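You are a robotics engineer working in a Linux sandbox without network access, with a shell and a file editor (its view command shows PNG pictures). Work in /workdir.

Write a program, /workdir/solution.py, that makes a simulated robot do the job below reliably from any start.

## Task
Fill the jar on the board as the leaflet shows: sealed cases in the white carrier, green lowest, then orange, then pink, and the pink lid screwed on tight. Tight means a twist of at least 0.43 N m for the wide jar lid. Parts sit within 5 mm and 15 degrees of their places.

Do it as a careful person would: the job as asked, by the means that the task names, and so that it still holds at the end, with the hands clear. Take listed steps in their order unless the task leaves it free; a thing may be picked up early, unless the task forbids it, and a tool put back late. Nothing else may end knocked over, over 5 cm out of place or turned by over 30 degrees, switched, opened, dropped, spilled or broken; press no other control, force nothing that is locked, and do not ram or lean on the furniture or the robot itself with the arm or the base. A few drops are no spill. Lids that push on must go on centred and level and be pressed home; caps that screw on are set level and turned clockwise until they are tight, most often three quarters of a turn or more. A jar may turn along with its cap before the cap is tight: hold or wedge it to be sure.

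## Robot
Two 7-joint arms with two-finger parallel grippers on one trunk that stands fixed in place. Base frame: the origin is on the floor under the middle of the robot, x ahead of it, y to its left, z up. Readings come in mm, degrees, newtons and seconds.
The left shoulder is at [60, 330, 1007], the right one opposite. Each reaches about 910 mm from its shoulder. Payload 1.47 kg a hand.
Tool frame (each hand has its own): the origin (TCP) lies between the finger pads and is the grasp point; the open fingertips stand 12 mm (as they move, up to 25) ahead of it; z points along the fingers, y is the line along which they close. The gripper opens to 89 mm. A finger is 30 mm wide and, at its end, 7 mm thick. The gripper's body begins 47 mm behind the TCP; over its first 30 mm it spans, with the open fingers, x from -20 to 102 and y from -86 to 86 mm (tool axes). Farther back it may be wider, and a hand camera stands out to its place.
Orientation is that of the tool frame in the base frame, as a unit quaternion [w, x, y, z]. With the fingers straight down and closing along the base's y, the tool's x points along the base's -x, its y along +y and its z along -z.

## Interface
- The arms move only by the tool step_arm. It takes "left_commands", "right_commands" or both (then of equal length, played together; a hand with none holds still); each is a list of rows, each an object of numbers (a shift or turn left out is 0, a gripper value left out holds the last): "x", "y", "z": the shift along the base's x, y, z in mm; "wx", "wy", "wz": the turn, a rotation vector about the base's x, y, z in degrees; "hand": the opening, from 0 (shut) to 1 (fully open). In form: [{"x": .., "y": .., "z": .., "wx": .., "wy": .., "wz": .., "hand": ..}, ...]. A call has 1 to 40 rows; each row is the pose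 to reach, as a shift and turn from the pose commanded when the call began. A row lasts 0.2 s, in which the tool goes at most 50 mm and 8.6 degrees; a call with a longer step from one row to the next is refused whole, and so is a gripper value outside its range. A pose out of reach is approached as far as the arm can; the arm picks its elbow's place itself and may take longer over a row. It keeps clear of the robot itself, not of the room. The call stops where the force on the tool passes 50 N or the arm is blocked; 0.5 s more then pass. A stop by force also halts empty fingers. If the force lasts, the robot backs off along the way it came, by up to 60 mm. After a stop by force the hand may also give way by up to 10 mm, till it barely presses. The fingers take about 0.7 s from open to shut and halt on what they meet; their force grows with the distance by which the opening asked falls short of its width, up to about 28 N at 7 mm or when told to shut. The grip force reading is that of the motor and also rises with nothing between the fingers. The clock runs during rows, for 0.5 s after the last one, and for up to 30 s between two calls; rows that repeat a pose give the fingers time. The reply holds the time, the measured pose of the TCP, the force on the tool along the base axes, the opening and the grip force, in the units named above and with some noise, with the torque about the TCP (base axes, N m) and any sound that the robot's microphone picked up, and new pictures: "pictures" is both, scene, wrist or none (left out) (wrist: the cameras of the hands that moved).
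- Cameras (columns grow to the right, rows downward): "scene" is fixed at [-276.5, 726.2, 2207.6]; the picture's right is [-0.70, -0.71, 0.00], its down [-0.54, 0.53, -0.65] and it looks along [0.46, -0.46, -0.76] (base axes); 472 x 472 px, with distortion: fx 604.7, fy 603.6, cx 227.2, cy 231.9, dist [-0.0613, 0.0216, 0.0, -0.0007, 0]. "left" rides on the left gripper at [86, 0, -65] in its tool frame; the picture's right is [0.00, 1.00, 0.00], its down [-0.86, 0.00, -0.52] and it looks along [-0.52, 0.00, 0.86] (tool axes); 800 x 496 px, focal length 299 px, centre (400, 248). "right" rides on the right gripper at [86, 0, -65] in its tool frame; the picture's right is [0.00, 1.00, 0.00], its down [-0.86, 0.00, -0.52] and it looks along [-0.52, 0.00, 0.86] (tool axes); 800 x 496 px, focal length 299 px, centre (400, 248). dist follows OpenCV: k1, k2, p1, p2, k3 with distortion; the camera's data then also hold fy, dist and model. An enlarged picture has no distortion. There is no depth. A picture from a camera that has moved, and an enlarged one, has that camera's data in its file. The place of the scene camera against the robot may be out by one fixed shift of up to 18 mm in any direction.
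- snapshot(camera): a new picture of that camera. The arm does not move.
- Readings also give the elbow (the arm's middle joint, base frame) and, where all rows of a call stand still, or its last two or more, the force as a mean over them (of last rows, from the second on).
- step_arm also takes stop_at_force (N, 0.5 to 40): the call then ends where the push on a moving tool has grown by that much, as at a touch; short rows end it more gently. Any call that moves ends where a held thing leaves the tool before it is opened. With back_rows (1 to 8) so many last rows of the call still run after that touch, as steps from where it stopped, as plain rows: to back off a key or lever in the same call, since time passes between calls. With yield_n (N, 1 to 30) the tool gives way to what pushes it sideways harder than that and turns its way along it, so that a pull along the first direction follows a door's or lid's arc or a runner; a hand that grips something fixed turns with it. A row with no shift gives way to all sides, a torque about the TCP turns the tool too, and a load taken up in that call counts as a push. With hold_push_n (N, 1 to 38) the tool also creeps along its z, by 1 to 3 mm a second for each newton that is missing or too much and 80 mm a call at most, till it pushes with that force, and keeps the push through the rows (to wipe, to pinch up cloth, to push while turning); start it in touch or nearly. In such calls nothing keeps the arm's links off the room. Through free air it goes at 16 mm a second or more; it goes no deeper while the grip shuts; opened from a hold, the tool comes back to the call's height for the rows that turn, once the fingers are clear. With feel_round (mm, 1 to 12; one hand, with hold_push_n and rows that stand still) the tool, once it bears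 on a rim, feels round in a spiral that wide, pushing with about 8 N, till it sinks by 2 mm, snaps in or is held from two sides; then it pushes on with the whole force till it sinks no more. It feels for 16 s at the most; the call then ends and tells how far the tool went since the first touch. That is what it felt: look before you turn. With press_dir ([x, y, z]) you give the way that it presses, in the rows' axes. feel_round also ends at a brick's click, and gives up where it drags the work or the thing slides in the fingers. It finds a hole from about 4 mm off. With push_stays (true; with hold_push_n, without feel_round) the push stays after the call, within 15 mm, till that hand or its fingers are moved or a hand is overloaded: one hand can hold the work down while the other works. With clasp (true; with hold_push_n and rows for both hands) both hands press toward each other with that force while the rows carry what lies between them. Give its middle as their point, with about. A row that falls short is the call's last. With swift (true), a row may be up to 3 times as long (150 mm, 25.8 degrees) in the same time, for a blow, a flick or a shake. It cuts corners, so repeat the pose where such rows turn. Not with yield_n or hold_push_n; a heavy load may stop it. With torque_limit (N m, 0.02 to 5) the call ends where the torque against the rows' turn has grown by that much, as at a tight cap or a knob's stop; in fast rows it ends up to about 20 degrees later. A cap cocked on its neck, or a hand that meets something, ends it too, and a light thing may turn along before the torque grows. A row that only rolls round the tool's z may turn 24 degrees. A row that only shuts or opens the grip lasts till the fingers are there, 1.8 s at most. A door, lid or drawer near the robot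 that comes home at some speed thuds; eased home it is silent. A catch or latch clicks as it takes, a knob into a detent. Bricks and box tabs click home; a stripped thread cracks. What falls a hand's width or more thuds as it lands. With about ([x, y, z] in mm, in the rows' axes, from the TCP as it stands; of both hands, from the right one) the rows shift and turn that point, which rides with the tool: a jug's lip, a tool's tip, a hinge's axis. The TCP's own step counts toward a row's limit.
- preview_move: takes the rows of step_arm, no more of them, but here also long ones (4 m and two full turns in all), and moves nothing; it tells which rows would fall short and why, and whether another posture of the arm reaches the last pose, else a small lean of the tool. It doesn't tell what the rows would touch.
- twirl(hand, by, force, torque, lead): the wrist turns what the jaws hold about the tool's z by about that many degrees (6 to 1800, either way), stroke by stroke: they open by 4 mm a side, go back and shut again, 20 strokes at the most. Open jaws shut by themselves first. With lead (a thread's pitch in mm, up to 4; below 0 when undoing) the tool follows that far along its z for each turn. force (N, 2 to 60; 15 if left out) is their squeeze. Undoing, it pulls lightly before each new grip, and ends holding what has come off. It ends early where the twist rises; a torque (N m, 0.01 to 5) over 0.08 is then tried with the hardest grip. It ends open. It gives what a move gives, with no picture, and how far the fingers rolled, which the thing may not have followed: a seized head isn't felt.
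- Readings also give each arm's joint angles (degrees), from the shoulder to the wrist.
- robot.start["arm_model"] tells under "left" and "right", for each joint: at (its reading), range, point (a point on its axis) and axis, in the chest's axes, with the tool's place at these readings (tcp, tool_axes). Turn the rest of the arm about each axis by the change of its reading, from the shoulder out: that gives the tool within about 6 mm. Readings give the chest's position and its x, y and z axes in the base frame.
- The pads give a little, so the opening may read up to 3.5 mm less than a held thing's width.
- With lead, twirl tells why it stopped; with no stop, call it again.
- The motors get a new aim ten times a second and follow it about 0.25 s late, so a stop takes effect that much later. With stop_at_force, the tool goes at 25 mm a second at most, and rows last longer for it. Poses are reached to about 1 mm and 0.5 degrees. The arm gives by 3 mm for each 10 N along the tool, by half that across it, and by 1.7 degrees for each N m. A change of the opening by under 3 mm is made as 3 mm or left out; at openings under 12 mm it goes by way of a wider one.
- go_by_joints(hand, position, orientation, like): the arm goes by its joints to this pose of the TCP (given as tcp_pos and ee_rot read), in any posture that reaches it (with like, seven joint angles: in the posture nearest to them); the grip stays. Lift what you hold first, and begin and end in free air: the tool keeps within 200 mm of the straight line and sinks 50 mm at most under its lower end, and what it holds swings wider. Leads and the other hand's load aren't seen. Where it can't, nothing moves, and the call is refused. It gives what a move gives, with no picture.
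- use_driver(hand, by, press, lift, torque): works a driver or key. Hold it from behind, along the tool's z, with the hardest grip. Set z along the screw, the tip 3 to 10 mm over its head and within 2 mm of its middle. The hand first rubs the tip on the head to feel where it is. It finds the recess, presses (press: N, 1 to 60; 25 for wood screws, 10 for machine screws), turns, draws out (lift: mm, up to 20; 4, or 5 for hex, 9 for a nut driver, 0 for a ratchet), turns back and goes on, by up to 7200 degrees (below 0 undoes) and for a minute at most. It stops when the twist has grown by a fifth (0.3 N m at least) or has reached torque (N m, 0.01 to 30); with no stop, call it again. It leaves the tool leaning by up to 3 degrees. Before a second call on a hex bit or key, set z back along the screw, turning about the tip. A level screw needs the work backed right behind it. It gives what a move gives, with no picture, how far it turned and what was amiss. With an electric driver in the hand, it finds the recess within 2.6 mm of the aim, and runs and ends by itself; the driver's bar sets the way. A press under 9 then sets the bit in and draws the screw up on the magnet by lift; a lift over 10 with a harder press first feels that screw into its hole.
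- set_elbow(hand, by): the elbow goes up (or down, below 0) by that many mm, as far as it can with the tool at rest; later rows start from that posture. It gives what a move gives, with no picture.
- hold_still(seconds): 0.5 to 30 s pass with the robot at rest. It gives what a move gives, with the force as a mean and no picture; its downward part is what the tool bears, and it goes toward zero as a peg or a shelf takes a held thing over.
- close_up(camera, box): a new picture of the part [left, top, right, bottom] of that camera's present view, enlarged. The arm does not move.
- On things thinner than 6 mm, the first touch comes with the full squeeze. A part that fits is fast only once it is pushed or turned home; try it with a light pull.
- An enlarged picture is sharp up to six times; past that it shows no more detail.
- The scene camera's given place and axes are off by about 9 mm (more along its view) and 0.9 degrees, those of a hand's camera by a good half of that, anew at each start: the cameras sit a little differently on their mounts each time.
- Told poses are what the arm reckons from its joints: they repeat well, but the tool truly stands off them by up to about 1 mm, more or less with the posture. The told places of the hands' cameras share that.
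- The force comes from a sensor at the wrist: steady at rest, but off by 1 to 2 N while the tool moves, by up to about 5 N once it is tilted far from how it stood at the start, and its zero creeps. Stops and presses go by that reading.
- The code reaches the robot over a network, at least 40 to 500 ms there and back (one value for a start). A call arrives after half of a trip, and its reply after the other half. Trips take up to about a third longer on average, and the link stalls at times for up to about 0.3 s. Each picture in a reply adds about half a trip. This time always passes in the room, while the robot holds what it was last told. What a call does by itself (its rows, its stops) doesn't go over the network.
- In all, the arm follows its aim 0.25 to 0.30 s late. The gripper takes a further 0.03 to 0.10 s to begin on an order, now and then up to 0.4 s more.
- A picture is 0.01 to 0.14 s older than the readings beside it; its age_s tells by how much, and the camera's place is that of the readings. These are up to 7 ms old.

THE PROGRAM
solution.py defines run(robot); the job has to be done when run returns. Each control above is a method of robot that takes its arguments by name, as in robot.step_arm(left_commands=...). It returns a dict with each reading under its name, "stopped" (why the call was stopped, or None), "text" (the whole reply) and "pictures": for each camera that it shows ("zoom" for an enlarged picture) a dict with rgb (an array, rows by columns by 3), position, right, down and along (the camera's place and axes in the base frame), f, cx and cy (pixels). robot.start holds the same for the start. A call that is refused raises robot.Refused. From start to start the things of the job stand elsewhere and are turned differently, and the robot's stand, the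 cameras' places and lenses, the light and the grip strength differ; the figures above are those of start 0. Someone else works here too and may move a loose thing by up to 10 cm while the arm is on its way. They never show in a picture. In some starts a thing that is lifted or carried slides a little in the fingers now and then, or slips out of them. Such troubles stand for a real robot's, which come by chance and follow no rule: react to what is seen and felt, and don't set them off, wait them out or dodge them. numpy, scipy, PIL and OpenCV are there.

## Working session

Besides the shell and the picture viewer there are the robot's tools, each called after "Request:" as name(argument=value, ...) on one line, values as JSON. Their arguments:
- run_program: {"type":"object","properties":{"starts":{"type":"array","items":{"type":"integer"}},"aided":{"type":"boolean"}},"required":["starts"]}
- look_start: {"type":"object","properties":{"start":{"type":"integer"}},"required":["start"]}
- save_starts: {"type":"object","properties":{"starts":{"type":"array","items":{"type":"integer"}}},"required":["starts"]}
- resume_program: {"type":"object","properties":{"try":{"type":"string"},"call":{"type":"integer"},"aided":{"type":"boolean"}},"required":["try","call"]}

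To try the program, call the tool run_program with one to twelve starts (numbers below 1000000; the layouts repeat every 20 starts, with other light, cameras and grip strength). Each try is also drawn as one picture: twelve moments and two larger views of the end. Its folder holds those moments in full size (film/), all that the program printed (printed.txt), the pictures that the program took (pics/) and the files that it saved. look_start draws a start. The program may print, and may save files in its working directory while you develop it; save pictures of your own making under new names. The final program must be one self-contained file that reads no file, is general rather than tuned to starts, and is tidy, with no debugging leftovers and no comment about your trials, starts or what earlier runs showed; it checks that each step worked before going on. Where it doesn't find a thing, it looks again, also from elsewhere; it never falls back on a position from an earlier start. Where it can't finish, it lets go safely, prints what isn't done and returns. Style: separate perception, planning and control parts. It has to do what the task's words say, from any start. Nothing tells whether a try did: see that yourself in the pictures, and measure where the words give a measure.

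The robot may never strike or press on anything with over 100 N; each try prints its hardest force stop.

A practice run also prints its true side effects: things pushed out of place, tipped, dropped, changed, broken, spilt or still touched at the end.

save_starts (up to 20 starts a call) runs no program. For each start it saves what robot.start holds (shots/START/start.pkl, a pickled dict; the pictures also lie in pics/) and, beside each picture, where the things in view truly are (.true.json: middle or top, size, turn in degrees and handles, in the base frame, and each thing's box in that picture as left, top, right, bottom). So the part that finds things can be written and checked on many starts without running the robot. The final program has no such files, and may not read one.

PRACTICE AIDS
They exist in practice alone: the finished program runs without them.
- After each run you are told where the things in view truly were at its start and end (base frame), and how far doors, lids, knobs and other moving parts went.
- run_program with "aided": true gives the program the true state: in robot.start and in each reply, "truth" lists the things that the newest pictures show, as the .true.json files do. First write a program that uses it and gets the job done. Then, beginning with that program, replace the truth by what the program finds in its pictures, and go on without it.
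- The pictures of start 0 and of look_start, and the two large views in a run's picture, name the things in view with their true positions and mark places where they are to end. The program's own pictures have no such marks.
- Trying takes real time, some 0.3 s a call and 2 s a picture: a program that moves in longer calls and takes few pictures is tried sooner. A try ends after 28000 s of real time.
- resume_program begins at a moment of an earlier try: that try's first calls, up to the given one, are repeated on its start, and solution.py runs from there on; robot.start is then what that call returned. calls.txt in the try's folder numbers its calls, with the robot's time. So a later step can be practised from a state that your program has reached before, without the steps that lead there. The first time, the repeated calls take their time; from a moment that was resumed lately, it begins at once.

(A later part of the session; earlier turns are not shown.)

Request:
run_program(starts=[510,511,512,513,514,515,516,517,518,519,503,509])

```text
start 510: the program ran to its end; ended at 497 s after 259 calls; force stops 0; side effects: none; picture: runs/024_start510/film.png
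truly, at the start (base frame, mm): case carrier middle [344.0, -36.0, 805.0], turned -21.0 degrees; sealed case middle [419.0, 217.0, 770.0], turned -68.0 degrees; sealed case middle [403.0, 150.0, 770.0], turned -146.0 degrees; sealed case middle [310.0, -210.0, 770.0], turned -168.0 degrees; sealed case middle [299.0, 163.0, 770.0], turned 118.0 degrees; sealed case middle [549.0, 197.0, 770.0], turned 90.0 degrees; sealed case middle [319.0, -282.0, 765.0], turned -90.0 degrees; sealed case middle [500.0, 263.0, 770.0], turned -142.0 degrees; sealed case middle [284.0, -147.0, 767.0], turned -44.0 degrees; sealed case middle [556.0, 120.0, 770.0], turned -17.0 degrees; wide jar lid middle [459.0, -233.0, 782.0], turned -170.0 degrees; wide jar middle [487.0, 10.0, 810.0], turned -90.0 degrees; jar board middle [427.0, 10.0, 759.0], turned -90.0 degrees; jar lid middle [655.0, -48.0, 859.0], turned -160.0 degrees; case lid middle [603.0, 342.0, 769.0], turned to -0.0 degrees (shut 0.0, open 170.0); knobbed jar middle [655.0, -48.0, 800.0], turned -160.0 degrees
truly, at the end (base frame, mm): case carrier middle [486.0, 11.0, 809.0], turned -62.0 degrees; sealed case middle [498.0, -14.0, 778.0], turned 29.0 degrees; sealed case middle [460.0, 12.0, 778.0], turned -93.0 degrees; sealed case middle [502.0, 35.0, 778.0], turned 151.0 degrees; sealed case middle [501.0, -11.0, 796.0], turned 24.0 degrees; sealed case middle [458.0, 11.0, 796.0], turned -92.0 degrees; sealed case middle [502.0, 35.0, 796.0], turned 153.0 degrees; sealed case middle [497.0, -12.0, 813.0], turned 29.0 degrees; sealed case middle [457.0, 12.0, 813.0], turned -91.0 degrees; wide jar lid middle [487.0, 10.0, 867.0], turned -46.0 degrees
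truly, parts that move: case lid turns from 0 (shut) to 170 (open) degrees: -0 at the start, -0 to -0 on the way, -0 at the end; case lid turns from 0 (shut) to 170 (open) degrees: -0 at the start, -0 to -0 on the way, -0 at the end; case lid turns from 0 (shut) to 170 (open) degrees: -0 at the start, -0 to -0 on the way, -0 at the end
[17] Trouble: the carrier is no longer where it was seen.
[34] Trouble: the carrier has shifted in the fingers.
[190] Trouble: the pink case slipped out of the fingers.
[259] Done: the jar is filled and its lid is tight.
calls 259 robot s 496.8 real s 1165

start 511: the program ran to its end; ended at 975 s after 486 calls; force stops 0; side effects: none; picture: runs/024_start511/film.png
truly, at the start (base frame, mm): case carrier middle [556.0, -18.0, 805.0], turned 176.0 degrees; sealed case middle [704.0, 228.0, 770.0], turned 156.0 degrees; sealed case middle [609.0, 230.0, 770.0], turned -113.0 degrees; sealed case middle [512.0, -241.0, 770.0], turned -80.0 degrees; sealed case middle [591.0, 80.0, 770.0], turned 96.0 degrees; sealed case middle [648.0, 102.0, 770.0], turned -104.0 degrees; sealed case middle [493.0, -159.0, 770.0], turned -164.0 degrees; sealed case middle [482.0, 111.0, 766.0], turned 90.0 degrees; sealed case middle [737.0, 66.0, 770.0], turned -82.0 degrees; sealed case middle [713.0, 145.0, 770.0], turned -165.0 degrees; wide jar lid middle [676.0, -208.0, 782.0], turned -63.0 degrees; jar board middle [627.0, -40.0, 759.0], turned -90.0 degrees; wide jar middle [687.0, -40.0, 810.0], turned -90.0 degrees
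truly, at the end (base frame, mm): case carrier middle [687.0, -40.0, 809.0], turned 60.0 degrees; sealed case middle [697.0, -65.0, 778.0], turned 31.0 degrees; sealed case middle [700.0, -16.0, 778.0], turned 149.0 degrees; sealed case middle [660.0, -44.0, 778.0], turned -88.0 degrees; sealed case middle [660.0, -41.0, 796.0], turned -84.0 degrees; sealed case middle [701.0, -63.0, 796.0], turned 31.0 degrees; sealed case middle [723.0, -31.0, 786.0], turned -83.0 degrees; sealed case middle [482.0, 111.0, 766.0], turned 90.0 degrees; sealed case middle [737.0, 66.0, 770.0], turned -82.0 degrees; sealed case middle [713.0, 145.0, 770.0], turned -165.0 degrees; wide jar lid middle [676.0, -208.0, 782.0], turned -63.0 degrees
truly, parts that move: case lid turns from 0 (shut) to 170 (open) degrees: -0 at the start, -0 to -0 on the way, -0 at the end; case lid turns from 0 (shut) to 170 (open) degrees: -0 at the start, -0 to -0 on the way, -0 at the end; case lid turns from 0 (shut) to 170 (open) degrees: -0 at the start, -0 to -0 on the way, -0 at the end; case lid turns from 0 (shut) to 170 (open) degrees: -0 at the start, -0 to -0 on the way, -0 at the end; case lid turns from 0 (shut) to 170 (open) degrees: -0 at the start, -0 to -0 on the way, -0 at the end
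[146] Trouble: the orange case slipped out of the fingers.
[202] Trouble: no orange case was found.
[222] Trouble: no orange case was found.
[242] Trouble: no orange case was found.
[262] Trouble: no orange case was found.
[282] Trouble: no orange case was found.
[302] Trouble: no orange case was found.
[322] Trouble: no orange case was found.
[342] Trouble: no orange case was found.
[362] Trouble: no orange case was found.
[382] Trouble: no orange case was found.
[402] Trouble: no orange case was found.
[422] Trouble: no orange case was found.
[442] Trouble: no orange case was found.
[462] Trouble: no orange case was found.
[482] Trouble: no orange case was found.
[486] Not done: 1 orange case(s) not packed; 3 pink case(s) not packed; the lid is not screwed on tight.
calls 486 robot s 974.5 real s 2007

start 512: the program ran to its end; ended at 395 s after 218 calls; force stops 0; side effects: none; picture: runs/024_start512/film.png
truly, at the start (base frame, mm): case carrier middle [355.0, 10.0, 805.0], turned -60.0 degrees; sealed case middle [544.0, 156.0, 770.0], turned -139.0 degrees; sealed case middle [354.0, 121.0, 770.0], turned -118.0 degrees; sealed case middle [449.0, -278.0, 767.0], turned -106.0 degrees; sealed case middle [458.0, 181.0, 770.0], turned -156.0 degrees; sealed case middle [427.0, 270.0, 770.0], turned 140.0 degrees; sealed case middle [282.0, -129.0, 766.0], turned 147.0 degrees; sealed case middle [314.0, 255.0, 770.0], turned 53.0 degrees; sealed case middle [419.0, 123.0, 770.0], turned 79.0 degrees; sealed case middle [558.0, 220.0, 770.0], turned -25.0 degrees; wide jar lid middle [485.0, -175.0, 782.0], turned -90.0 degrees; jar lid middle [655.0, -48.0, 859.0], turned -160.0 degrees; wide jar middle [487.0, 10.0, 810.0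], turned -90.0 degrees; jar board middle [427.0, 10.0, 759.0], turned -90.0 degrees; jar leaflet middle [670.0, -325.0, 883.0], turned -90.0 degrees; knobbed jar middle [655.0, -48.0, 800.0], turned -160.0 degrees
truly, at the end (base frame, mm): case carrier middle [488.0, 10.0, 809.0], turned 61.0 degrees; sealed case middle [462.0, 9.0, 778.0], turned -86.0 degrees; sealed case middle [501.0, 34.0, 778.0], turned 154.0 degrees; sealed case middle [502.0, -13.0, 778.0], turned 31.0 degrees; sealed case middle [461.0, 7.0, 796.0], turned -89.0 degrees; sealed case middle [503.0, -12.0, 796.0], turned 33.0 degrees; sealed case middle [502.0, 35.0, 796.0], turned 159.0 degrees; sealed case middle [501.0, 34.0, 813.0], turned 153.0 degrees; sealed case middle [461.0, 7.0, 813.0], turned -88.0 degrees; sealed case middle [503.0, -13.0, 813.0], turned 33.0 degrees; wide jar lid middle [487.0, 10.0, 867.0], turned -23.0 degrees
truly, parts that move: case lid turns from 0 (shut) to 170 (open) degrees: -0 at the start, -0 to -0 on the way, -0 at the end; case lid turns from 0 (shut) to 170 (open) degrees: -0 at the start, -0 to -0 on the way, -0 at the end; case lid turns from 0 (shut) to 170 (open) degrees: -0 at the start, -0 to -0 on the way, -0 at the end; case lid turns from 0 (shut) to 170 (open) degrees: -0 at the start, -0 to -0 on the way, -0 at the end
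[52] Trouble: the green case is no longer where it was seen.
[218] Done: the jar is filled and its lid is tight.
calls 218 robot s 395.0 real s 958

start 513: the program ran to its end; ended at 451 s after 219 calls; force stops 0; side effects: none; picture: runs/024_start513/film.png
truly, at the start (base frame, mm): case carrier middle [405.0, -40.0, 805.0], turned -60.0 degrees; sealed case middle [474.0, 94.0, 770.0], turned -28.0 degrees; sealed case middle [507.0, 239.0, 770.0], turned 164.0 degrees; sealed case middle [419.0, -294.0, 770.0], turned 132.0 degrees; sealed case middle [331.0, 121.0, 766.0], turned 55.0 degrees; sealed case middle [558.0, 169.0, 770.0], turned -53.0 degrees; sealed case middle [428.0, -150.0, 770.0], turned 32.0 degrees; sealed case middle [487.0, 161.0, 770.0], turned -52.0 degrees; sealed case middle [365.0, -158.0, 770.0], turned 155.0 degrees; sealed case middle [351.0, 251.0, 765.0], turned 180.0 degrees; wide jar lid middle [531.0, -263.0, 782.0], turned -2.0 degrees; wide jar middle [537.0, -40.0, 810.0], turned -90.0 degrees; jar board middle [477.0, -40.0, 759.0], turned -90.0 degrees; jar lid middle [705.0, -98.0, 859.0], turned -160.0 degrees; jar leaflet middle [720.0, -375.0, 883.0], turned -90.0 degrees; knobbed jar middle [705.0, -98.0, 800.0], turned -160.0 degrees
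truly, at the end (base frame, mm): case carrier middle [538.0, -37.0, 809.0], turned -57.0 degrees; sealed case middle [511.0, -38.0, 778.0], turned -85.0 degrees; sealed case middle [550.0, -13.0, 778.0], turned 160.0 degrees; sealed case middle [552.0, -13.0, 796.0], turned 150.0 degrees; sealed case middle [510.0, -39.0, 796.0], turned -90.0 degrees; sealed case middle [511.0, -38.0, 813.0], turned -86.0 degrees; sealed case middle [551.0, -12.0, 813.0], turned 153.0 degrees; wide jar lid middle [537.0, -40.0, 867.0], turned 126.0 degrees
truly, parts that move: case lid turns from 0 (shut) to 170 (open) degrees: -0 at the start, -0 to -0 on the way, -0 at the end; case lid turns from 0 (shut) to 170 (open) degrees: -0 at the start, -0 to -0 on the way, -0 at the end; case lid turns from 0 (shut) to 170 (open) degrees: -0 at the start, -0 to -0 on the way, -0 at the end; case lid turns from 0 (shut) to 170 (open) degrees: -0 at the start, -0 to -0 on the way, -0 at the end
[17] Trouble: the carrier is no longer where it was seen.
[219] Done: the jar is filled and its lid is tight.
calls 219 robot s 450.5 real s 984

start 514: the program ran to its end; ended at 509 s after 298 calls; force stops 0; side effects: none; picture: runs/024_start514/film.png
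truly, at the start (base frame, mm): case carrier middle [305.0, 60.0, 805.0], turned -60.0 degrees; sealed case middle [359.0, 245.0, 770.0], turned -53.0 degrees; sealed case middle [233.0, 313.0, 767.0], turned -37.0 degrees; sealed case middle [244.0, -159.0, 770.0], turned -103.0 degrees; sealed case middle [267.0, 239.0, 770.0], turned -120.0 degrees; sealed case middle [462.0, 194.0, 770.0], turned 177.0 degrees; sealed case middle [349.0, -233.0, 765.0], turned 63.0 degrees; sealed case middle [331.0, 332.0, 770.0], turned 22.0 degrees; sealed case middle [302.0, -50.0, 770.0], turned -98.0 degrees; sealed case middle [524.0, 260.0, 766.0], turned -24.0 degrees; wide jar lid middle [435.0, -125.0, 782.0], turned -90.0 degrees; case lid middle [553.0, 392.0, 769.0], turned to -0.0 degrees (shut 0.0, open 170.0); spare case middle [553.0, 392.0, 759.0], turned -96.0 degrees; case lid middle [605.0, 385.0, 769.0], turned to -0.0 degrees (shut 0.0, open 170.0); case lid middle [554.0, 472.0, 769.0], turned to -0.0 degrees (shut 0.0, open 170.0); spare case middle [605.0, 385.0, 759.0], turned -87.0 degrees
truly, at the end (base frame, mm): case carrier middle [439.0, 58.0, 809.0], turned 62.0 degrees; sealed case middle [453.0, 81.0, 778.0], turned 153.0 degrees; sealed case middle [455.0, 33.0, 778.0], turned 32.0 degrees; sealed case middle [411.0, 56.0, 778.0], turned -90.0 degrees; sealed case middle [455.0, 34.0, 796.0], turned 32.0 degrees; sealed case middle [414.0, 57.0, 796.0], turned -88.0 degrees; sealed case middle [452.0, 82.0, 796.0], turned 163.0 degrees; sealed case middle [455.0, 34.0, 813.0], turned 33.0 degrees; sealed case middle [412.0, 56.0, 813.0], turned -88.0 degrees; sealed case middle [452.0, 83.0, 813.0], turned 158.0 degrees; wide jar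 lid middle [438.0, 60.0, 867.0], turned -21.0 degrees
truly, parts that move: case lid turns from 0 (shut) to 170 (open) degrees: -0 at the start, -0 to -0 on the way, -0 at the end; case lid turns from 0 (shut) to 170 (open) degrees: -0 at the start, -0 to -0 on the way, -0 at the end; case lid turns from 0 (shut) to 170 (open) degrees: -0 at the start, -0 to -0 on the way, -0 at the end; case lid turns from 0 (shut) to 170 (open) degrees: -0 at the start, -0 to -0 on the way, -0 at the end
[145] Trouble: the carrier did not go down into the jar.
[298] Done: the jar is filled and its lid is tight.
calls 298 robot s 509.4 real s 1143

start 515: the program ran to its end; ended at 860 s after 380 calls; force stops 0; side effects: none; picture: runs/024_start515/film.png
truly, at the start (base frame, mm): case carrier middle [505.0, 10.0, 805.0], turned -60.0 degrees; sealed case middle [657.0, 286.0, 770.0], turned -116.0 degrees; sealed case middle [461.0, 187.0, 770.0], turned -95.0 degrees; sealed case middle [530.0, -122.0, 770.0], turned -144.0 degrees; sealed case middle [708.0, 220.0, 770.0], turned 144.0 degrees; sealed case middle [594.0, -105.0, 770.0], turned 132.0 degrees; sealed case middle [431.0, -230.0, 766.0], turned -113.0 degrees; sealed case middle [724.0, 135.0, 765.0], turned 13.0 degrees; sealed case middle [691.0, -129.0, 770.0], turned -98.0 degrees; sealed case middle [572.0, 190.0, 770.0], turned -175.0 degrees; wide jar lid middle [625.0, -261.0, 782.0], turned -118.0 degrees; jar board middle [577.0, 10.0, 759.0], turned -90.0 degrees; wide jar middle [637.0, 10.0, 810.0], turned -90.0 degrees
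truly, at the end (base frame, mm): case carrier middle [639.0, 10.0, 809.0], turned 60.0 degrees; sealed case middle [651.0, -14.0, 778.0], turned 27.0 degrees; sealed case middle [627.0, 50.0, 786.0], turned -41.0 degrees; sealed case middle [612.0, 7.0, 778.0], turned -97.0 degrees; sealed case middle [708.0, 220.0, 770.0], turned 144.0 degrees; sealed case middle [594.0, -105.0, 770.0], turned 132.0 degrees; sealed case middle [431.0, -230.0, 766.0], turned -113.0 degrees; sealed case middle [724.0, 135.0, 765.0], turned 13.0 degrees; sealed case middle [691.0, -129.0, 770.0], turned -98.0 degrees; sealed case middle [572.0, 190.0, 770.0], turned -175.0 degrees; wide jar lid middle [625.0, -261.0, 782.0], turned -118.0 degrees
truly, parts that move: case lid turns from 0 (shut) to 170 (open) degrees: -0 at the start, -0 to -0 on the way, -0 at the end; case lid turns from 0 (shut) to 170 (open) degrees: -0 at the start, -0 to -0 on the way, -0 at the end; case lid turns from 0 (shut) to 170 (open) degrees: -0 at the start, -0 to -0 on the way, -0 at the end; case lid turns from 0 (shut) to 170 (open) degrees: -0 at the start, -0 to -0 on the way, -0 at the end
[58] Trouble: the green case slipped out of the fingers.
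[96] Trouble: no green case was found.
[116] Trouble: no green case was found.
[136] Trouble: no green case was found.
[156] Trouble: no green case was found.
[176] Trouble: no green case was found.
[196] Trouble: no green case was found.
[216] Trouble: no green case was found.
[236] Trouble: no green case was found.
[256] Trouble: no green case was found.
[276] Trouble: no green case was found.
[296] Trouble: no green case was found.
[316] Trouble: no green case was found.
[336] Trouble: no green case was found.
[356] Trouble: no green case was found.
[376] Trouble: no green case was found.
[380] Not done: 1 green case(s) not packed; 3 orange case(s) not packed; 3 pink case(s) not packed; the lid is not screwed on tight.
calls 380 robot s 860.0 real s 1743

start 516: the program ran to its end; ended at 349 s after 207 calls; force stops 0; side effects: none; picture: runs/024_start516/film.png
truly, at the start (base frame, mm): case carrier middle [279.0, -37.0, 805.0], turned 20.0 degrees; sealed case middle [480.0, 253.0, 765.0], turned -1.0 degrees; sealed case middle [231.0, 87.0, 766.0], turned 132.0 degrees; sealed case middle [381.0, -166.0, 770.0], turned -74.0 degrees; sealed case middle [482.0, 147.0, 770.0], turned 170.0 degrees; sealed case middle [461.0, 60.0, 770.0], turned -170.0 degrees; sealed case middle [307.0, -300.0, 770.0], turned -152.0 degrees; sealed case middle [376.0, 90.0, 770.0], turned -167.0 degrees; sealed case middle [387.0, 188.0, 770.0], turned 44.0 degrees; sealed case middle [296.0, 212.0, 770.0], turned 153.0 degrees; wide jar lid middle [433.0, -289.0, 782.0], turned -164.0 degrees; jar lid middle [605.0, -98.0, 859.0], turned -160.0 degrees; wide jar middle [437.0, -40.0, 810.0], turned -90.0 degrees; case lid middle [553.0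, 292.0, 769.0], turned to -0.0 degrees (shut 0.0, open 170.0); knobbed jar middle [605.0, -98.0, 800.0], turned -160.0 degrees; spare case middle [553.0, 292.0, 759.0], turned -96.0 degrees
truly, at the end (base frame, mm): case carrier middle [438.0, -42.0, 809.0], turned 59.0 degrees; sealed case middle [454.0, -19.0, 778.0], turned 148.0 degrees; sealed case middle [410.0, -42.0, 778.0], turned -96.0 degrees; sealed case middle [451.0, -66.0, 778.0], turned 30.0 degrees; sealed case middle [412.0, -44.0, 796.0], turned -91.0 degrees; sealed case middle [452.0, -68.0, 796.0], turned 30.0 degrees; sealed case middle [453.0, -19.0, 796.0], turned 156.0 degrees; sealed case middle [413.0, -43.0, 813.0], turned -91.0 degrees; sealed case middle [452.0, -67.0, 813.0], turned 28.0 degrees; sealed case middle [454.0, -18.0, 813.0], turned 152.0 degrees; wide jar lid middle [437.0, -41.0, 867.0], turned -63.0 degrees
truly, parts that move: case lid turns from 0 (shut) to 170 (open) degrees: -0 at the start, -0 to -0 on the way, -0 at the end; case lid turns from 0 (shut) to 170 (open) degrees: -0 at the start, -0 to -0 on the way, -0 at the end; case lid turns from 0 (shut) to 170 (open) degrees: -0 at the start, -0 to -0 on the way, -0 at the end; case lid turns from 0 (shut) to 170 (open) degrees: -0 at the start, -0 to -0 on the way, -0 at the end
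[207] Done: the jar is filled and its lid is tight.
calls 207 robot s 349.0 real s 881

start 517: the program ran to its end; ended at 397 s after 236 calls; force stops 0; side effects: none; picture: runs/024_start517/film.png
truly, at the start (base frame, mm): case carrier middle [355.0, 60.0, 805.0], turned -60.0 degrees; sealed case middle [523.0, 310.0, 770.0], turned -72.0 degrees; sealed case middle [373.0, 220.0, 770.0], turned 78.0 degrees; sealed case middle [491.0, -76.0, 770.0], turned 90.0 degrees; sealed case middle [560.0, 248.0, 770.0], turned -96.0 degrees; sealed case middle [438.0, 202.0, 770.0], turned 30.0 degrees; sealed case middle [280.0, -120.0, 765.0], turned -167.0 degrees; sealed case middle [379.0, 279.0, 770.0], turned -62.0 degrees; sealed case middle [314.0, -62.0, 770.0], turned 75.0 degrees; sealed case middle [453.0, 298.0, 770.0], turned 128.0 degrees; wide jar lid middle [475.0, -233.0, 780.0], turned 135.0 degrees; wide jar middle [487.0, 60.0, 810.0], turned -90.0 degrees; jar board middle [427.0, 60.0, 759.0], turned -90.0 degrees; jar lid middle [655.0, 2.0, 859.0], turned -160.0 degrees; knobbed jar middle [655.0, 2.0, 800.0], turned -160.0 degrees; case lid middle [603.0, 392.0, 769.0], turned to -0.0 degrees (shut 0.0, open 170.0)
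truly, at the end (base frame, mm): case carrier middle [490.0, 59.0, 809.0], turned -61.0 degrees; sealed case middle [503.0, 36.0, 778.0], turned 27.0 degrees; sealed case middle [461.0, 60.0, 778.0], turned -80.0 degrees; sealed case middle [505.0, 82.0, 778.0], turned 148.0 degrees; sealed case middle [505.0, 33.0, 796.0], turned 25.0 degrees; sealed case middle [464.0, 60.0, 796.0], turned -91.0 degrees; sealed case middle [504.0, 84.0, 796.0], turned 143.0 degrees; sealed case middle [504.0, 83.0, 813.0], turned 150.0 degrees; sealed case middle [504.0, 34.0, 813.0], turned 30.0 degrees; sealed case middle [464.0, 61.0, 813.0], turned -91.0 degrees; wide jar lid middle [487.0, 60.0, 867.0], turned -157.0 degrees
truly, parts that move: case lid turns from 0 (shut) to 170 (open) degrees: -0 at the start, -0 to -0 on the way, -0 at the end; case lid turns from 0 (shut) to 170 (open) degrees: -0 at the start, -0 to -0 on the way, -0 at the end; case lid turns from 0 (shut) to 170 (open) degrees: -0 at the start, -0 to -0 on the way, -0 at the end; case lid turns from 0 (shut) to 170 (open) degrees: -0 at the start, -0 to -0 on the way, -0 at the end
[70] Trouble: the green case is no longer where it was seen.
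[236] Done: the jar is filled and its lid is tight.
calls 236 robot s 396.8 real s 947

start 518: the program ran to its end; ended at 680 s after 298 calls; force stops 0; side effects: none; picture: runs/024_start518/film.png
truly, at the start (base frame, mm): case carrier middle [355.0, 60.0, 805.0], turned -60.0 degrees; sealed case middle [485.0, 319.0, 770.0], turned 122.0 degrees; sealed case middle [575.0, 236.0, 765.0], turned 19.0 degrees; sealed case middle [282.0, -72.0, 766.0], turned 25.0 degrees; sealed case middle [455.0, 185.0, 770.0], turned 126.0 degrees; sealed case middle [296.0, 275.0, 770.0], turned 15.0 degrees; sealed case middle [303.0, -213.0, 770.0], turned 133.0 degrees; sealed case middle [331.0, 350.0, 766.0], turned 33.0 degrees; sealed case middle [391.0, 240.0, 770.0], turned 59.0 degrees; sealed case middle [420.0, 336.0, 770.0], turned 162.0 degrees; wide jar lid middle [456.0, -163.0, 782.0], turned 162.0 degrees; jar lid middle [655.0, 2.0, 859.0], turned -160.0 degrees; wide jar middle [487.0, 60.0, 810.0], turned -90.0 degrees; jar leaflet middle [670.0, -275.0, 883.0], turned -90.0 degrees; jar board middle [427.0, 60.0, 759.0], turned -90.0 degrees; case lid middle [603.0, 392.0, 769.0], turned to -0.0 degrees (shut 0.0, open 170.0)
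truly, at the end (base frame, mm): case carrier middle [487.0, 57.0, 809.0], turned -60.0 degrees; sealed case middle [459.0, 58.0, 778.0], turned -97.0 degrees; sealed case middle [502.0, 34.0, 778.0], turned 30.0 degrees; sealed case middle [453.0, -42.0, 770.0], turned -55.0 degrees; sealed case middle [455.0, 185.0, 770.0], turned 126.0 degrees; sealed case middle [296.0, 275.0, 770.0], turned 15.0 degrees; sealed case middle [303.0, -213.0, 770.0], turned 133.0 degrees; sealed case middle [331.0, 350.0, 766.0], turned 33.0 degrees; sealed case middle [391.0, 240.0, 770.0], turned 59.0 degrees; sealed case middle [420.0, 336.0, 770.0], turned 162.0 degrees; wide jar lid middle [456.0, -163.0, 782.0], turned 162.0 degrees
truly, parts that move: case lid turns from 0 (shut) to 170 (open) degrees: -0 at the start, -0 to -0 on the way, -0 at the end; case lid turns from 0 (shut) to 170 (open) degrees: -0 at the start, -0 to -0 on the way, -0 at the end; case lid turns from 0 (shut) to 170 (open) degrees: -0 at the start, -0 to -0 on the way, -0 at the end; case lid turns from 0 (shut) to 170 (open) degrees: -0 at the start, -0 to -0 on the way, -0 at the end; case lid turns from 0 (shut) to 170 (open) degrees: -0 at the start, -0 to -0 on the way, -0 at the end
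[75] Trouble: the green case slipped out of the fingers.
[91] Trouble: the green case lies otherwise than it seemed.
[106] Trouble: no way was found to take the green case.
[125] Trouble: the green case is no longer where it was seen.
[140] Trouble: the green case is no longer where it was seen.
[152] Trouble: no way was found to take the green case.
[167] Trouble: the green case is no longer where it was seen.
[184] Trouble: the green case is no longer where it was seen.
[196] Trouble: no way was found to take the green case.
[211] Trouble: the green case is no longer where it was seen.
[228] Trouble: the green case is no longer where it was seen.
[245] Trouble: the green case is no longer where it was seen.
[257] Trouble: no way was found to take the green case.
[272] Trouble: the green case is no longer where it was seen.
[284] Trouble: no way was found to take the green case.
[294] Trouble: no way was found to take the green case.
[298] Not done: 1 green case(s) not packed; 3 orange case(s) not packed; 3 pink case(s) not packed; the lid is not screwed on tight.
calls 298 robot s 679.5 real s 1331

start 519: the program ran to its end; ended at 528 s after 199 calls; force stops 0; side effects: none; picture: runs/024_start519/film.png
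truly, at the start (base frame, mm): case carrier middle [305.0, -90.0, 805.0], turned -60.0 degrees; sealed case middle [461.0, 21.0, 770.0], turned 119.0 degrees; sealed case middle [315.0, 82.0, 770.0], turned 84.0 degrees; sealed case middle [309.0, -211.0, 770.0], turned -82.0 degrees; sealed case middle [308.0, 156.0, 770.0], turned 136.0 degrees; sealed case middle [393.0, 27.0, 770.0], turned -45.0 degrees; sealed case middle [478.0, -228.0, 770.0], turned 12.0 degrees; sealed case middle [387.0, 162.0, 770.0], turned 123.0 degrees; sealed case middle [231.0, -202.0, 765.0], turned 90.0 degrees; sealed case middle [230.0, 123.0, 765.0], turned -3.0 degrees; wide jar lid middle [427.0, -357.0, 782.0], turned -10.0 degrees; wide jar middle [437.0, -90.0, 810.0], turned -90.0 degrees; jar lid middle [605.0, -148.0, 859.0], turned -160.0 degrees; jar board middle [377.0, -90.0, 759.0], turned -90.0 degrees; jar leaflet middle [620.0, -425.0, 883.0], turned -90.0 degrees; case lid middle [553.0, 242.0, 769.0], turned to -0.0 degrees (shut 0.0, open 170.0)
truly, at the end (base frame, mm): case carrier middle [424.0, -93.0, 886.0], turned -49.0 degrees; sealed case middle [461.0, 21.0, 770.0], turned 119.0 degrees; sealed case middle [418.0, -97.0, 843.0], turned -72.0 degrees; sealed case middle [359.0, -179.0, 770.0], turned -43.0 degrees; sealed case middle [308.0, 156.0, 770.0], turned 136.0 degrees; sealed case middle [393.0, 27.0, 770.0], turned -45.0 degrees; sealed case middle [478.0, -228.0, 770.0], turned 12.0 degrees; sealed case middle [387.0, 162.0, 770.0], turned 123.0 degrees; sealed case middle [231.0, -202.0, 765.0], turned 90.0 degrees; sealed case middle [230.0, 123.0, 765.0], turned -3.0 degrees; wide jar lid middle [427.0, -357.0, 782.0], turned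 -10.0 degrees
truly, parts that move: case lid turns from 0 (shut) to 170 (open) degrees: -0 at the start, -0 to -0 on the way, -0 at the end; case lid turns from 0 (shut) to 170 (open) degrees: -0 at the start, -0 to -0 on the way, -0 at the end; case lid turns from 0 (shut) to 170 (open) degrees: -0 at the start, -0 to -0 on the way, -0 at the end; case lid turns from 0 (shut) to 170 (open) degrees: -0 at the start, -0 to -0 on the way, -0 at the end
[36] Trouble: the green case is no longer where it was seen.
[54] Trouble: the green case slipped out of the fingers.
[75] Trouble: no carrier was found.
[95] Trouble: no carrier was found.
[115] Trouble: no carrier was found.
[135] Trouble: no carrier was found.
[155] Trouble: no carrier was found.
[175] Trouble: no carrier was found.
[195] Trouble: no carrier was found.
[199] Not done: the carrier is not in the jar; 3 green case(s) not packed; 3 orange case(s) not packed; 3 pink case(s) not packed; the lid is not screwed on tight.
calls 199 robot s 527.6 real s 1041

start 503: the program ran to its end; ended at 687 s after 329 calls; force stops 0; side effects: none; picture: runs/024_start503/film.png
truly, at the start (base frame, mm): case carrier middle [312.0, 87.0, 805.0], turned 89.0 degrees; sealed case middle [501.0, 232.0, 770.0], turned 52.0 degrees; sealed case middle [425.0, 241.0, 770.0], turned -141.0 degrees; sealed case middle [276.0, -55.0, 765.0], turned -79.0 degrees; sealed case middle [413.0, 172.0, 770.0], turned 108.0 degrees; sealed case middle [384.0, -14.0, 770.0], turned -46.0 degrees; sealed case middle [421.0, -88.0, 770.0], turned -178.0 degrees; sealed case middle [478.0, 353.0, 765.0], turned 109.0 degrees; sealed case middle [487.0, -94.0, 770.0], turned 163.0 degrees; sealed case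 middle [284.0, 194.0, 767.0], turned 125.0 degrees; wide jar lid middle [455.0, -231.0, 780.0], turned 97.0 degrees; wide jar middle [487.0, 60.0, 810.0], turned -90.0 degrees; jar board middle [427.0, 60.0, 759.0], turned -90.0 degrees; jar lid middle [655.0, 2.0, 859.0], turned -160.0 degrees; case lid middle [603.0, 392.0, 769.0], turned to -0.0 degrees (shut 0.0, open 170.0); spare case middle [603.0, 392.0, 759.0], turned -96.0 degrees
truly, at the end (base frame, mm): case carrier middle [487.0, 60.0, 809.0], turned -60.0 degrees; sealed case middle [499.0, 36.0, 778.0], turned 36.0 degrees; sealed case middle [497.0, 84.0, 778.0], turned 147.0 degrees; sealed case middle [458.0, 59.0, 778.0], turned -97.0 degrees; sealed case middle [501.0, 36.0, 796.0], turned 29.0 degrees; sealed case middle [500.0, 83.0, 796.0], turned 149.0 degrees; sealed case middle [459.0, 62.0, 796.0], turned -83.0 degrees; sealed case middle [501.0, 86.0, 813.0], turned 149.0 degrees; sealed case middle [460.0, 61.0, 813.0], turned -90.0 degrees; sealed case middle [501.0, 36.0, 813.0], turned 29.0 degrees; wide jar lid middle [487.0, 60.0, 867.0], turned -136.0 degrees
truly, parts that move: case lid turns from 0 (shut) to 170 (open) degrees: -0 at the start, -0 to -0 on the way, -0 at the end; case lid turns from 0 (shut) to 170 (open) degrees: -0 at the start, -0 to -0 on the way, -0 at the end; case lid turns from 0 (shut) to 170 (open) degrees: -0 at the start, -0 to -0 on the way, -0 at the end; case lid turns from 0 (shut) to 170 (open) degrees: -0 at the start, -0 to -0 on the way, -0 at the end
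[87] Trouble: the orange case is no longer where it was seen.
[136] Trouble: the orange case slipped out of the fingers.
[212] Trouble: the pink case slipped out of the fingers.
[329] Done: the jar is filled and its lid is tight.
calls 329 robot s 687.2 real s 1412

start 509: the program ran to its end; ended at 388 s after 238 calls; force stops 0; side effects: none; picture: runs/024_start509/film.png
truly, at the start (base frame, mm): case carrier middle [305.0, -40.0, 805.0], turned -60.0 degrees; sealed case middle [366.0, 157.0, 770.0], turned 3.0 degrees; sealed case middle [459.0, 130.0, 770.0], turned -163.0 degrees; sealed case middle [312.0, -183.0, 770.0], turned -91.0 degrees; sealed case middle [524.0, 69.0, 766.0], turned 118.0 degrees; sealed case middle [386.0, 68.0, 770.0], turned 165.0 degrees; sealed case middle [232.0, -268.0, 766.0], turned -18.0 degrees; sealed case middle [490.0, 194.0, 770.0], turned -10.0 degrees; sealed case middle [324.0, -311.0, 770.0], turned 17.0 degrees; sealed case middle [230.0, 209.0, 766.0], turned 46.0 degrees; wide jar lid middle [435.0, -225.0, 782.0], turned -90.0 degrees; wide jar middle [437.0, -40.0, 810.0], turned -90.0 degrees; jar board middle [377.0, -40.0, 759.0], turned -90.0 degrees; jar lid middle [605.0, -98.0, 859.0], turned -160.0 degrees; jar leaflet middle [620.0, -375.0, 883.0], turned -90.0 degrees; knobbed jar middle [605.0, -98.0, 800.0], turned -160.0 degrees
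truly, at the end (base frame, mm): case carrier middle [439.0, -40.0, 809.0], turned 179.0 degrees; sealed case middle [454.0, -16.0, 778.0], turned 156.0 degrees; sealed case middle [413.0, -37.0, 778.0], turned -85.0 degrees; sealed case middle [452.0, -63.0, 778.0], turned 29.0 degrees; sealed case middle [452.0, -64.0, 796.0], turned 23.0 degrees; sealed case middle [412.0, -39.0, 796.0], turned -88.0 degrees; sealed case middle [453.0, -18.0, 796.0], turned 153.0 degrees; sealed case middle [412.0, -39.0, 813.0], turned -91.0 degrees; sealed case middle [453.0, -64.0, 813.0], turned 29.0 degrees; sealed case middle [230.0, 209.0, 766.0], turned 46.0 degrees; wide jar lid middle [435.0, -225.0, 782.0], turned -90.0 degrees; jar board middle [377.0, -40.0, 759.0], turned -90.0 degrees; wide jar middle [438.0, -40.0, 810.0], turned -90.0 degrees; case lid middle [553.0, 292.0, 769.0], turned to -0.0 degrees (shut 0.0, open 170.0); spare case middle [553.0, 292.0, 759.0], turned -96.0 degrees; sorting tray middle [580.0, 330.0, 761.0], turned -88.0 degrees
truly, parts that move: case lid turns from 0 (shut) to 170 (open) degrees: -0 at the start, -0 to -0 on the way, -0 at the end; case lid turns from 0 (shut) to 170 (open) degrees: -0 at the start, -0 to -0 on the way, -0 at the end; case lid turns from 0 (shut) to 170 (open) degrees: -0 at the start, -0 to -0 on the way, -0 at the end
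[17] Trouble: the carrier is no longer where it was seen.
[34] Trouble: the carrier has shifted in the fingers.
[217] Trouble: the right arm was stopped short of its goal.
[218] Trouble: the right arm was stopped short of its goal.
[219] Trouble: the right arm was stopped short of its goal.
[220] Trouble: the right arm was stopped short of its goal.
[221] Trouble: the right arm was stopped short of its goal.
[222] Trouble: the right arm was stopped short of its goal.
[223] Trouble: the right arm was stopped short of its goal.
[224] Trouble: the right arm was stopped short of its goal.
[225] Trouble: the right arm was stopped short of its goal.
[226] Trouble: the right arm was stopped short of its goal.
[227] Trouble: the right arm was stopped short of its goal.
[228] Trouble: the right arm was stopped short of its goal.
[229] Trouble: the right arm was stopped short of its goal.
[230] Trouble: the right arm was stopped short of its goal.
[231] Trouble: the right arm was stopped short of its goal.
[232] Trouble: the right arm was stopped short of its goal.
[233] Trouble: the right arm was stopped short of its goal.
[234] Trouble: the right arm was stopped short of its goal.
[235] Trouble: the right arm was stopped short of its goal.
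[236] Trouble: the right arm was stopped short of its goal.
[237] Trouble: the right arm was stopped short of its goal.
[238] Trouble: the right arm was stopped short of its goal.
[238] Not done: 1 pink case(s) not packed; the lid is not screwed on tight.
calls 238 robot s 387.5 real s 898
```

```bash
cd /workdir; for s in 510 511 515 518 519 503; do echo == $s; grep -v drift runs/024_start$s/log.txt | grep -B6 "slipped" | cut -c1-115,150-330 | grep -v "^--"; done
```

```text
== 510
[185 314.8]    fit ['pink'] sup 0.85 [ 283.6 -148.6  765.8] yaw -131.5 tilt 27.0 moved [ 1.4 -0.6  0.2  0.3  0.5 -0
[186 315.9] r step  [ 265.9 -145.3  806.9] err [ 0.1  0.6  0.3 -0.2  0.1  0.2] open 44.8 F [0.1, 0.1, -0.4] T [0.03
[187 317.4] r step touch [ 274.4 -145.6  790.9] err [ 0.4  0.2  0.3 -0.3  0.   0.2] open 44.8 F [0.0, 0.0, -0.1] T 
[188 318.4] r step  [ 274.4 -145.6  790.9] err [ 0.4  0.2  0.3 -0.3  0.   0.2] open 34.8 F [-0.4, -0.3, 0.3] T [0.0
[189 320.6] r step  [ 283.1 -144.6  924.8] err [-0.5  0.4  0.2  0.2  0.2  0.3] open 34.8 F [0.2, -0.1, 0.0] T [0.01
[190 322.9] r go_b  [458.8 -36.5 940.9] err [-36.5 -24.9  16.3  -0.4   0.5 -13.5] open 24.0 F [0.3, 0.3, -1.1] T [-(right hand): the held thing left the tool; the commanded pose stopped (right hand): the held thing left the tool; the commanded pose is now the measured one
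[190 322.9] PRINT Trouble: the pink case slipped out of the fingers.
== 511
[141 247.4]    fit ['orange'] sup 0.85 [ 494.2 -160.2  769. ] yaw 105.9 tilt 0.9 moved [ 0.2  0.   0.1 -0.7 -0.6  0
[142 248.4] r step  [ 495.5 -164.   810.4] err [ 0.2  0.1 -0.1 -0.3 -0.  -0.3] open 44.8 F [0.1, -0.2, 0.4] T [0.04
[143 249.9] r step touch [ 495.2 -164.1  792.1] err [-0.1 -0.  -0.4 -0.3 -0.  -0.3] open 44.8 F [-0.5, -0.2, 0.4] T
[144 250.9] r step  [ 495.2 -164.   792.2] err [-0.1  0.1 -0.3 -0.1 -0.1 -0.2] open 34.8 F [-0.4, -0.6, 0.3] T [0.0
[145 252.7] r step  [ 494.5 -164.7  924.9] err [-0.5 -0.6  0.1 -0.2 -0.   0.3] open 34.8 F [-0.1, -0.3, -0.1] T [0.
[146 256.5] r go_b  [691.9 -67.3 929. ] err [-7.7 -5.1  4.2 -0.3  0.2 11.6] open 24.1 F [-0.4, -0.1, -1.0] T [0.04,hand): the held thing left the tool; the commanded pose stopped (right hand): the held thing left the tool; the commanded pose is now the measured one
[146 256.5] PRINT Trouble: the orange case slipped out of the fingers.
== 515
[ 53 109.8]    fit ['green'] sup 0.77 [461.9 187.8 770.2] yaw 175.6 tilt 0.5 moved [-0.3 -0.   0.1  0.1 -0.5 -0.1]
[ 54 111.2] r step  [466.3 187.3 812.6] err [ 0.4 -0.2  0.9  0.   0.   0.1] open 44.8 F [0.1, 0.2, 0.6] T [-0.02, 0
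[ 55 112.7] r step touch [465.9 187.2 793.7] err [-0.  -0.3 -0.  -0.1  0.   0.1] open 44.8 F [-0.2, 0.5, 0.5] T [-0
[ 56 113.8] r step  [465.9 187.3 793.9] err [-0.  -0.2  0.2 -0.1  0.   0.1] open 34.9 F [-0.1, 0.2, 0.3] T [-0.04, 
[ 57 115.8] r step  [466.7 187.4 926.1] err [ 0.4 -0.1  0.  -0.1  0.   0.1] open 34.9 F [0.1, 0.1, 0.6] T [-0.03, 0
[ 58 119.8] r go_b  [617.2  42.4 926.3] err [-34.8  51.9   0.2  -0.1  -0.1  54.1] open 24.0 F [0.3, -0.3, -0.7] T [right hand): the held thing left the tool; the commanded pose stopped (right hand): the held thing left the tool; the commanded pose is now the measured one
[ 58 119.8] PRINT Trouble: the green case slipped out of the fingers.
== 518
[ 70 144.6]    fit ['green'] sup 0.80 [282.1 -72.7 765.9] yaw -66.8 tilt 24.9 moved [ 0.3  0.2  0.8  0.2 -0.2  0.3]
[ 71 146.3] l step  [261.5 -69.6 805.7] err [-0.4 -0.3  0.1  0.1 -0.1  0.1] open 45.2 F [0.0, 0.5, 0.2] T [-0.08, 0
[ 72 148.0] l step touch [269.6 -69.4 789.1] err [ 0.1 -0.2 -0.2  0.1 -0.1  0.1] open 45.2 F [-0.2, 0.4, 0.1] T [-0
[ 73 149.6] l step  [269.4 -69.2 789.1] err [-0.1 -0.  -0.2  0.2 -0.1 -0. ] open 35.3 F [-0.1, 0.5, 0.5] T [-0.06, 
[ 74 151.9] l step  [278.9 -69.4 924.9] err [-0.6 -0.2 -0.4 -0.   0.2 -0.1] open 35.3 F [-0.3, -0.2, 0.6] T [0.03, 
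[ 75 153.9] l go_b  [364.9 -34.3 927.4] err [-134.2 -111.3    2.1   -0.2    0.2  -81.8] open 23.9 F [3.5, 3.6, 0.5]ped (left hand): the held thing left the tool; the commanded pose  heard: thud stopped (left hand): the held thing left the tool; the commanded pose is now the measured one
[ 75 153.9] PRINT Trouble: the green case slipped out of the fingers.
== 519
[ 50 114.0] r step  [310.2  82.3 926.4] err [-0.2 -0.2  0.7 -0.1 -0.2  0.1] open 34.8 F [0.1, 0.1, -0.2] T [0.0, 0.
[ 51 119.3] r go_b  [412.7 -90.  925.9] err [ 0.5 -0.4  0.2  0.1 -0.1 -0. ] open 34.8 F [0.3, 0.1, 0.1] T [-0.01, 0
[ 52 119.3]    find_held sup 0.75 [ 4.4  0.  26.7] yaw 174.8 tilt 179.2
[ 52 119.3]    fit ['carrier'] sup 0.60 [436.3 -89.9 764.5] yaw 179.4 tilt 0.0 moved [ 0.7 -0.1 -0.1  0.   0.  -0.2
[ 53 121.3] r step  [413.6 -89.6 899.9] err [-0.   0.   0.5  0.1 -0.2  0.1] open 34.8 F [0.5, -0.2, 0.0] T [0.04, 0
[ 54 125.2] r step touch [414.  -89.1 839.1] err [ 0.4  0.5  2.4  0.1 -0.2  0.1] open 26.9 F [0.3, -0.1, 0.6] T [0.row 13 (right hand): the force on the tool changed by as mu 
[ 54 125.2] PRINT Trouble: the green case slipped out of the fingers.
== 503
[131 252.0]    fit ['orange'] sup 0.89 [412.1 171.9 769.3] yaw 18.0 tilt 0.2 moved [ 0.3  0.5  0.5 -0.2  0.1  0.1]
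[132 253.8] l step  [408.3 170.2 814. ] err [-0.  -0.5  0.2 -0.   0.1 -0.1] open 44.8 F [-0.3, -0.1, -0.1] T [0.04,
[133 255.4] l step touch [408.2 170.8 795.8] err [-0.1  0.1 -0.  -0.   0.1 -0.1] open 44.8 F [-0.1, -0.4, 0.1] T [0
[134 256.7] l step  [408.2 170.8 796.1] err [-0.1  0.1  0.3 -0.   0.1 -0.1] open 34.7 F [-0.2, -0.1, 0.5] T [0.02, 
[135 258.9] l step  [408.  170.  925.3] err [-0.  -0.1  0.5 -0.   0.1 -0. ] open 34.7 F [-0.1, -0.3, -0.2] T [0.05,
[136 261.1] l go_b  [497.8  76.2 924.4] err [-0.1  0.6 -0.4 -0.2  0.  -0.2] open 24.1 F [0.0, 0.1, -0.3] T [0.0, 0.): the held thing left the tool; the commanded pose  stopped (left hand): the held thing left the tool; the commanded pose is now the measured one
[136 261.1] PRINT Trouble: the orange case slipped out of the fingers.
[207 421.2]    fit ['pink'] sup 0.85 [477.2 352.4 765. ] yaw 17.6 tilt 22.6 moved [-0.   0.4  1.3  0.   0.4 -0.1]
[208 422.9] l step  [473.2 368.1 806.4] err [-0.3 -0.3 -0.1 -0.  -0.2 -0.1] open 44.8 F [0.2, 0.0, 0.3] T [0.03, 0.
[209 424.5] l step touch [473.2 361.8 789.7] err [-0.3  0.3 -0.2 -0.  -0.  -0. ] open 44.8 F [0.4, 0.2, 0.2] T [-0.
[210 425.8] l step  [473.3 362.  789.9] err [-0.2  0.5  0.  -0.1 -0.2 -0. ] open 34.7 F [0.5, 0.2, 0.2] T [-0.02, 0
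[211 427.8] l step  [473.2 351.7 924.2] err [-0.2  0.1 -0.3 -0.   0.1  0.1] open 34.7 F [0.1, 0.1, -0.6] T [0.01, 0
[212 429.9] l go_b  [484.7 308.5 926.3] err [ 21.5 250.9   1.8  -0.    0.2 166.4] open 24.1 F [0.6, -1.3, 0.2] T [0left hand): the held thing left the tool; the commanded pose  heard: thud stopped (left hand): the held thing left the tool; the commanded pose is now the measured one
[212 429.9] PRINT Trouble: the pink case slipped out of the fingers.
```

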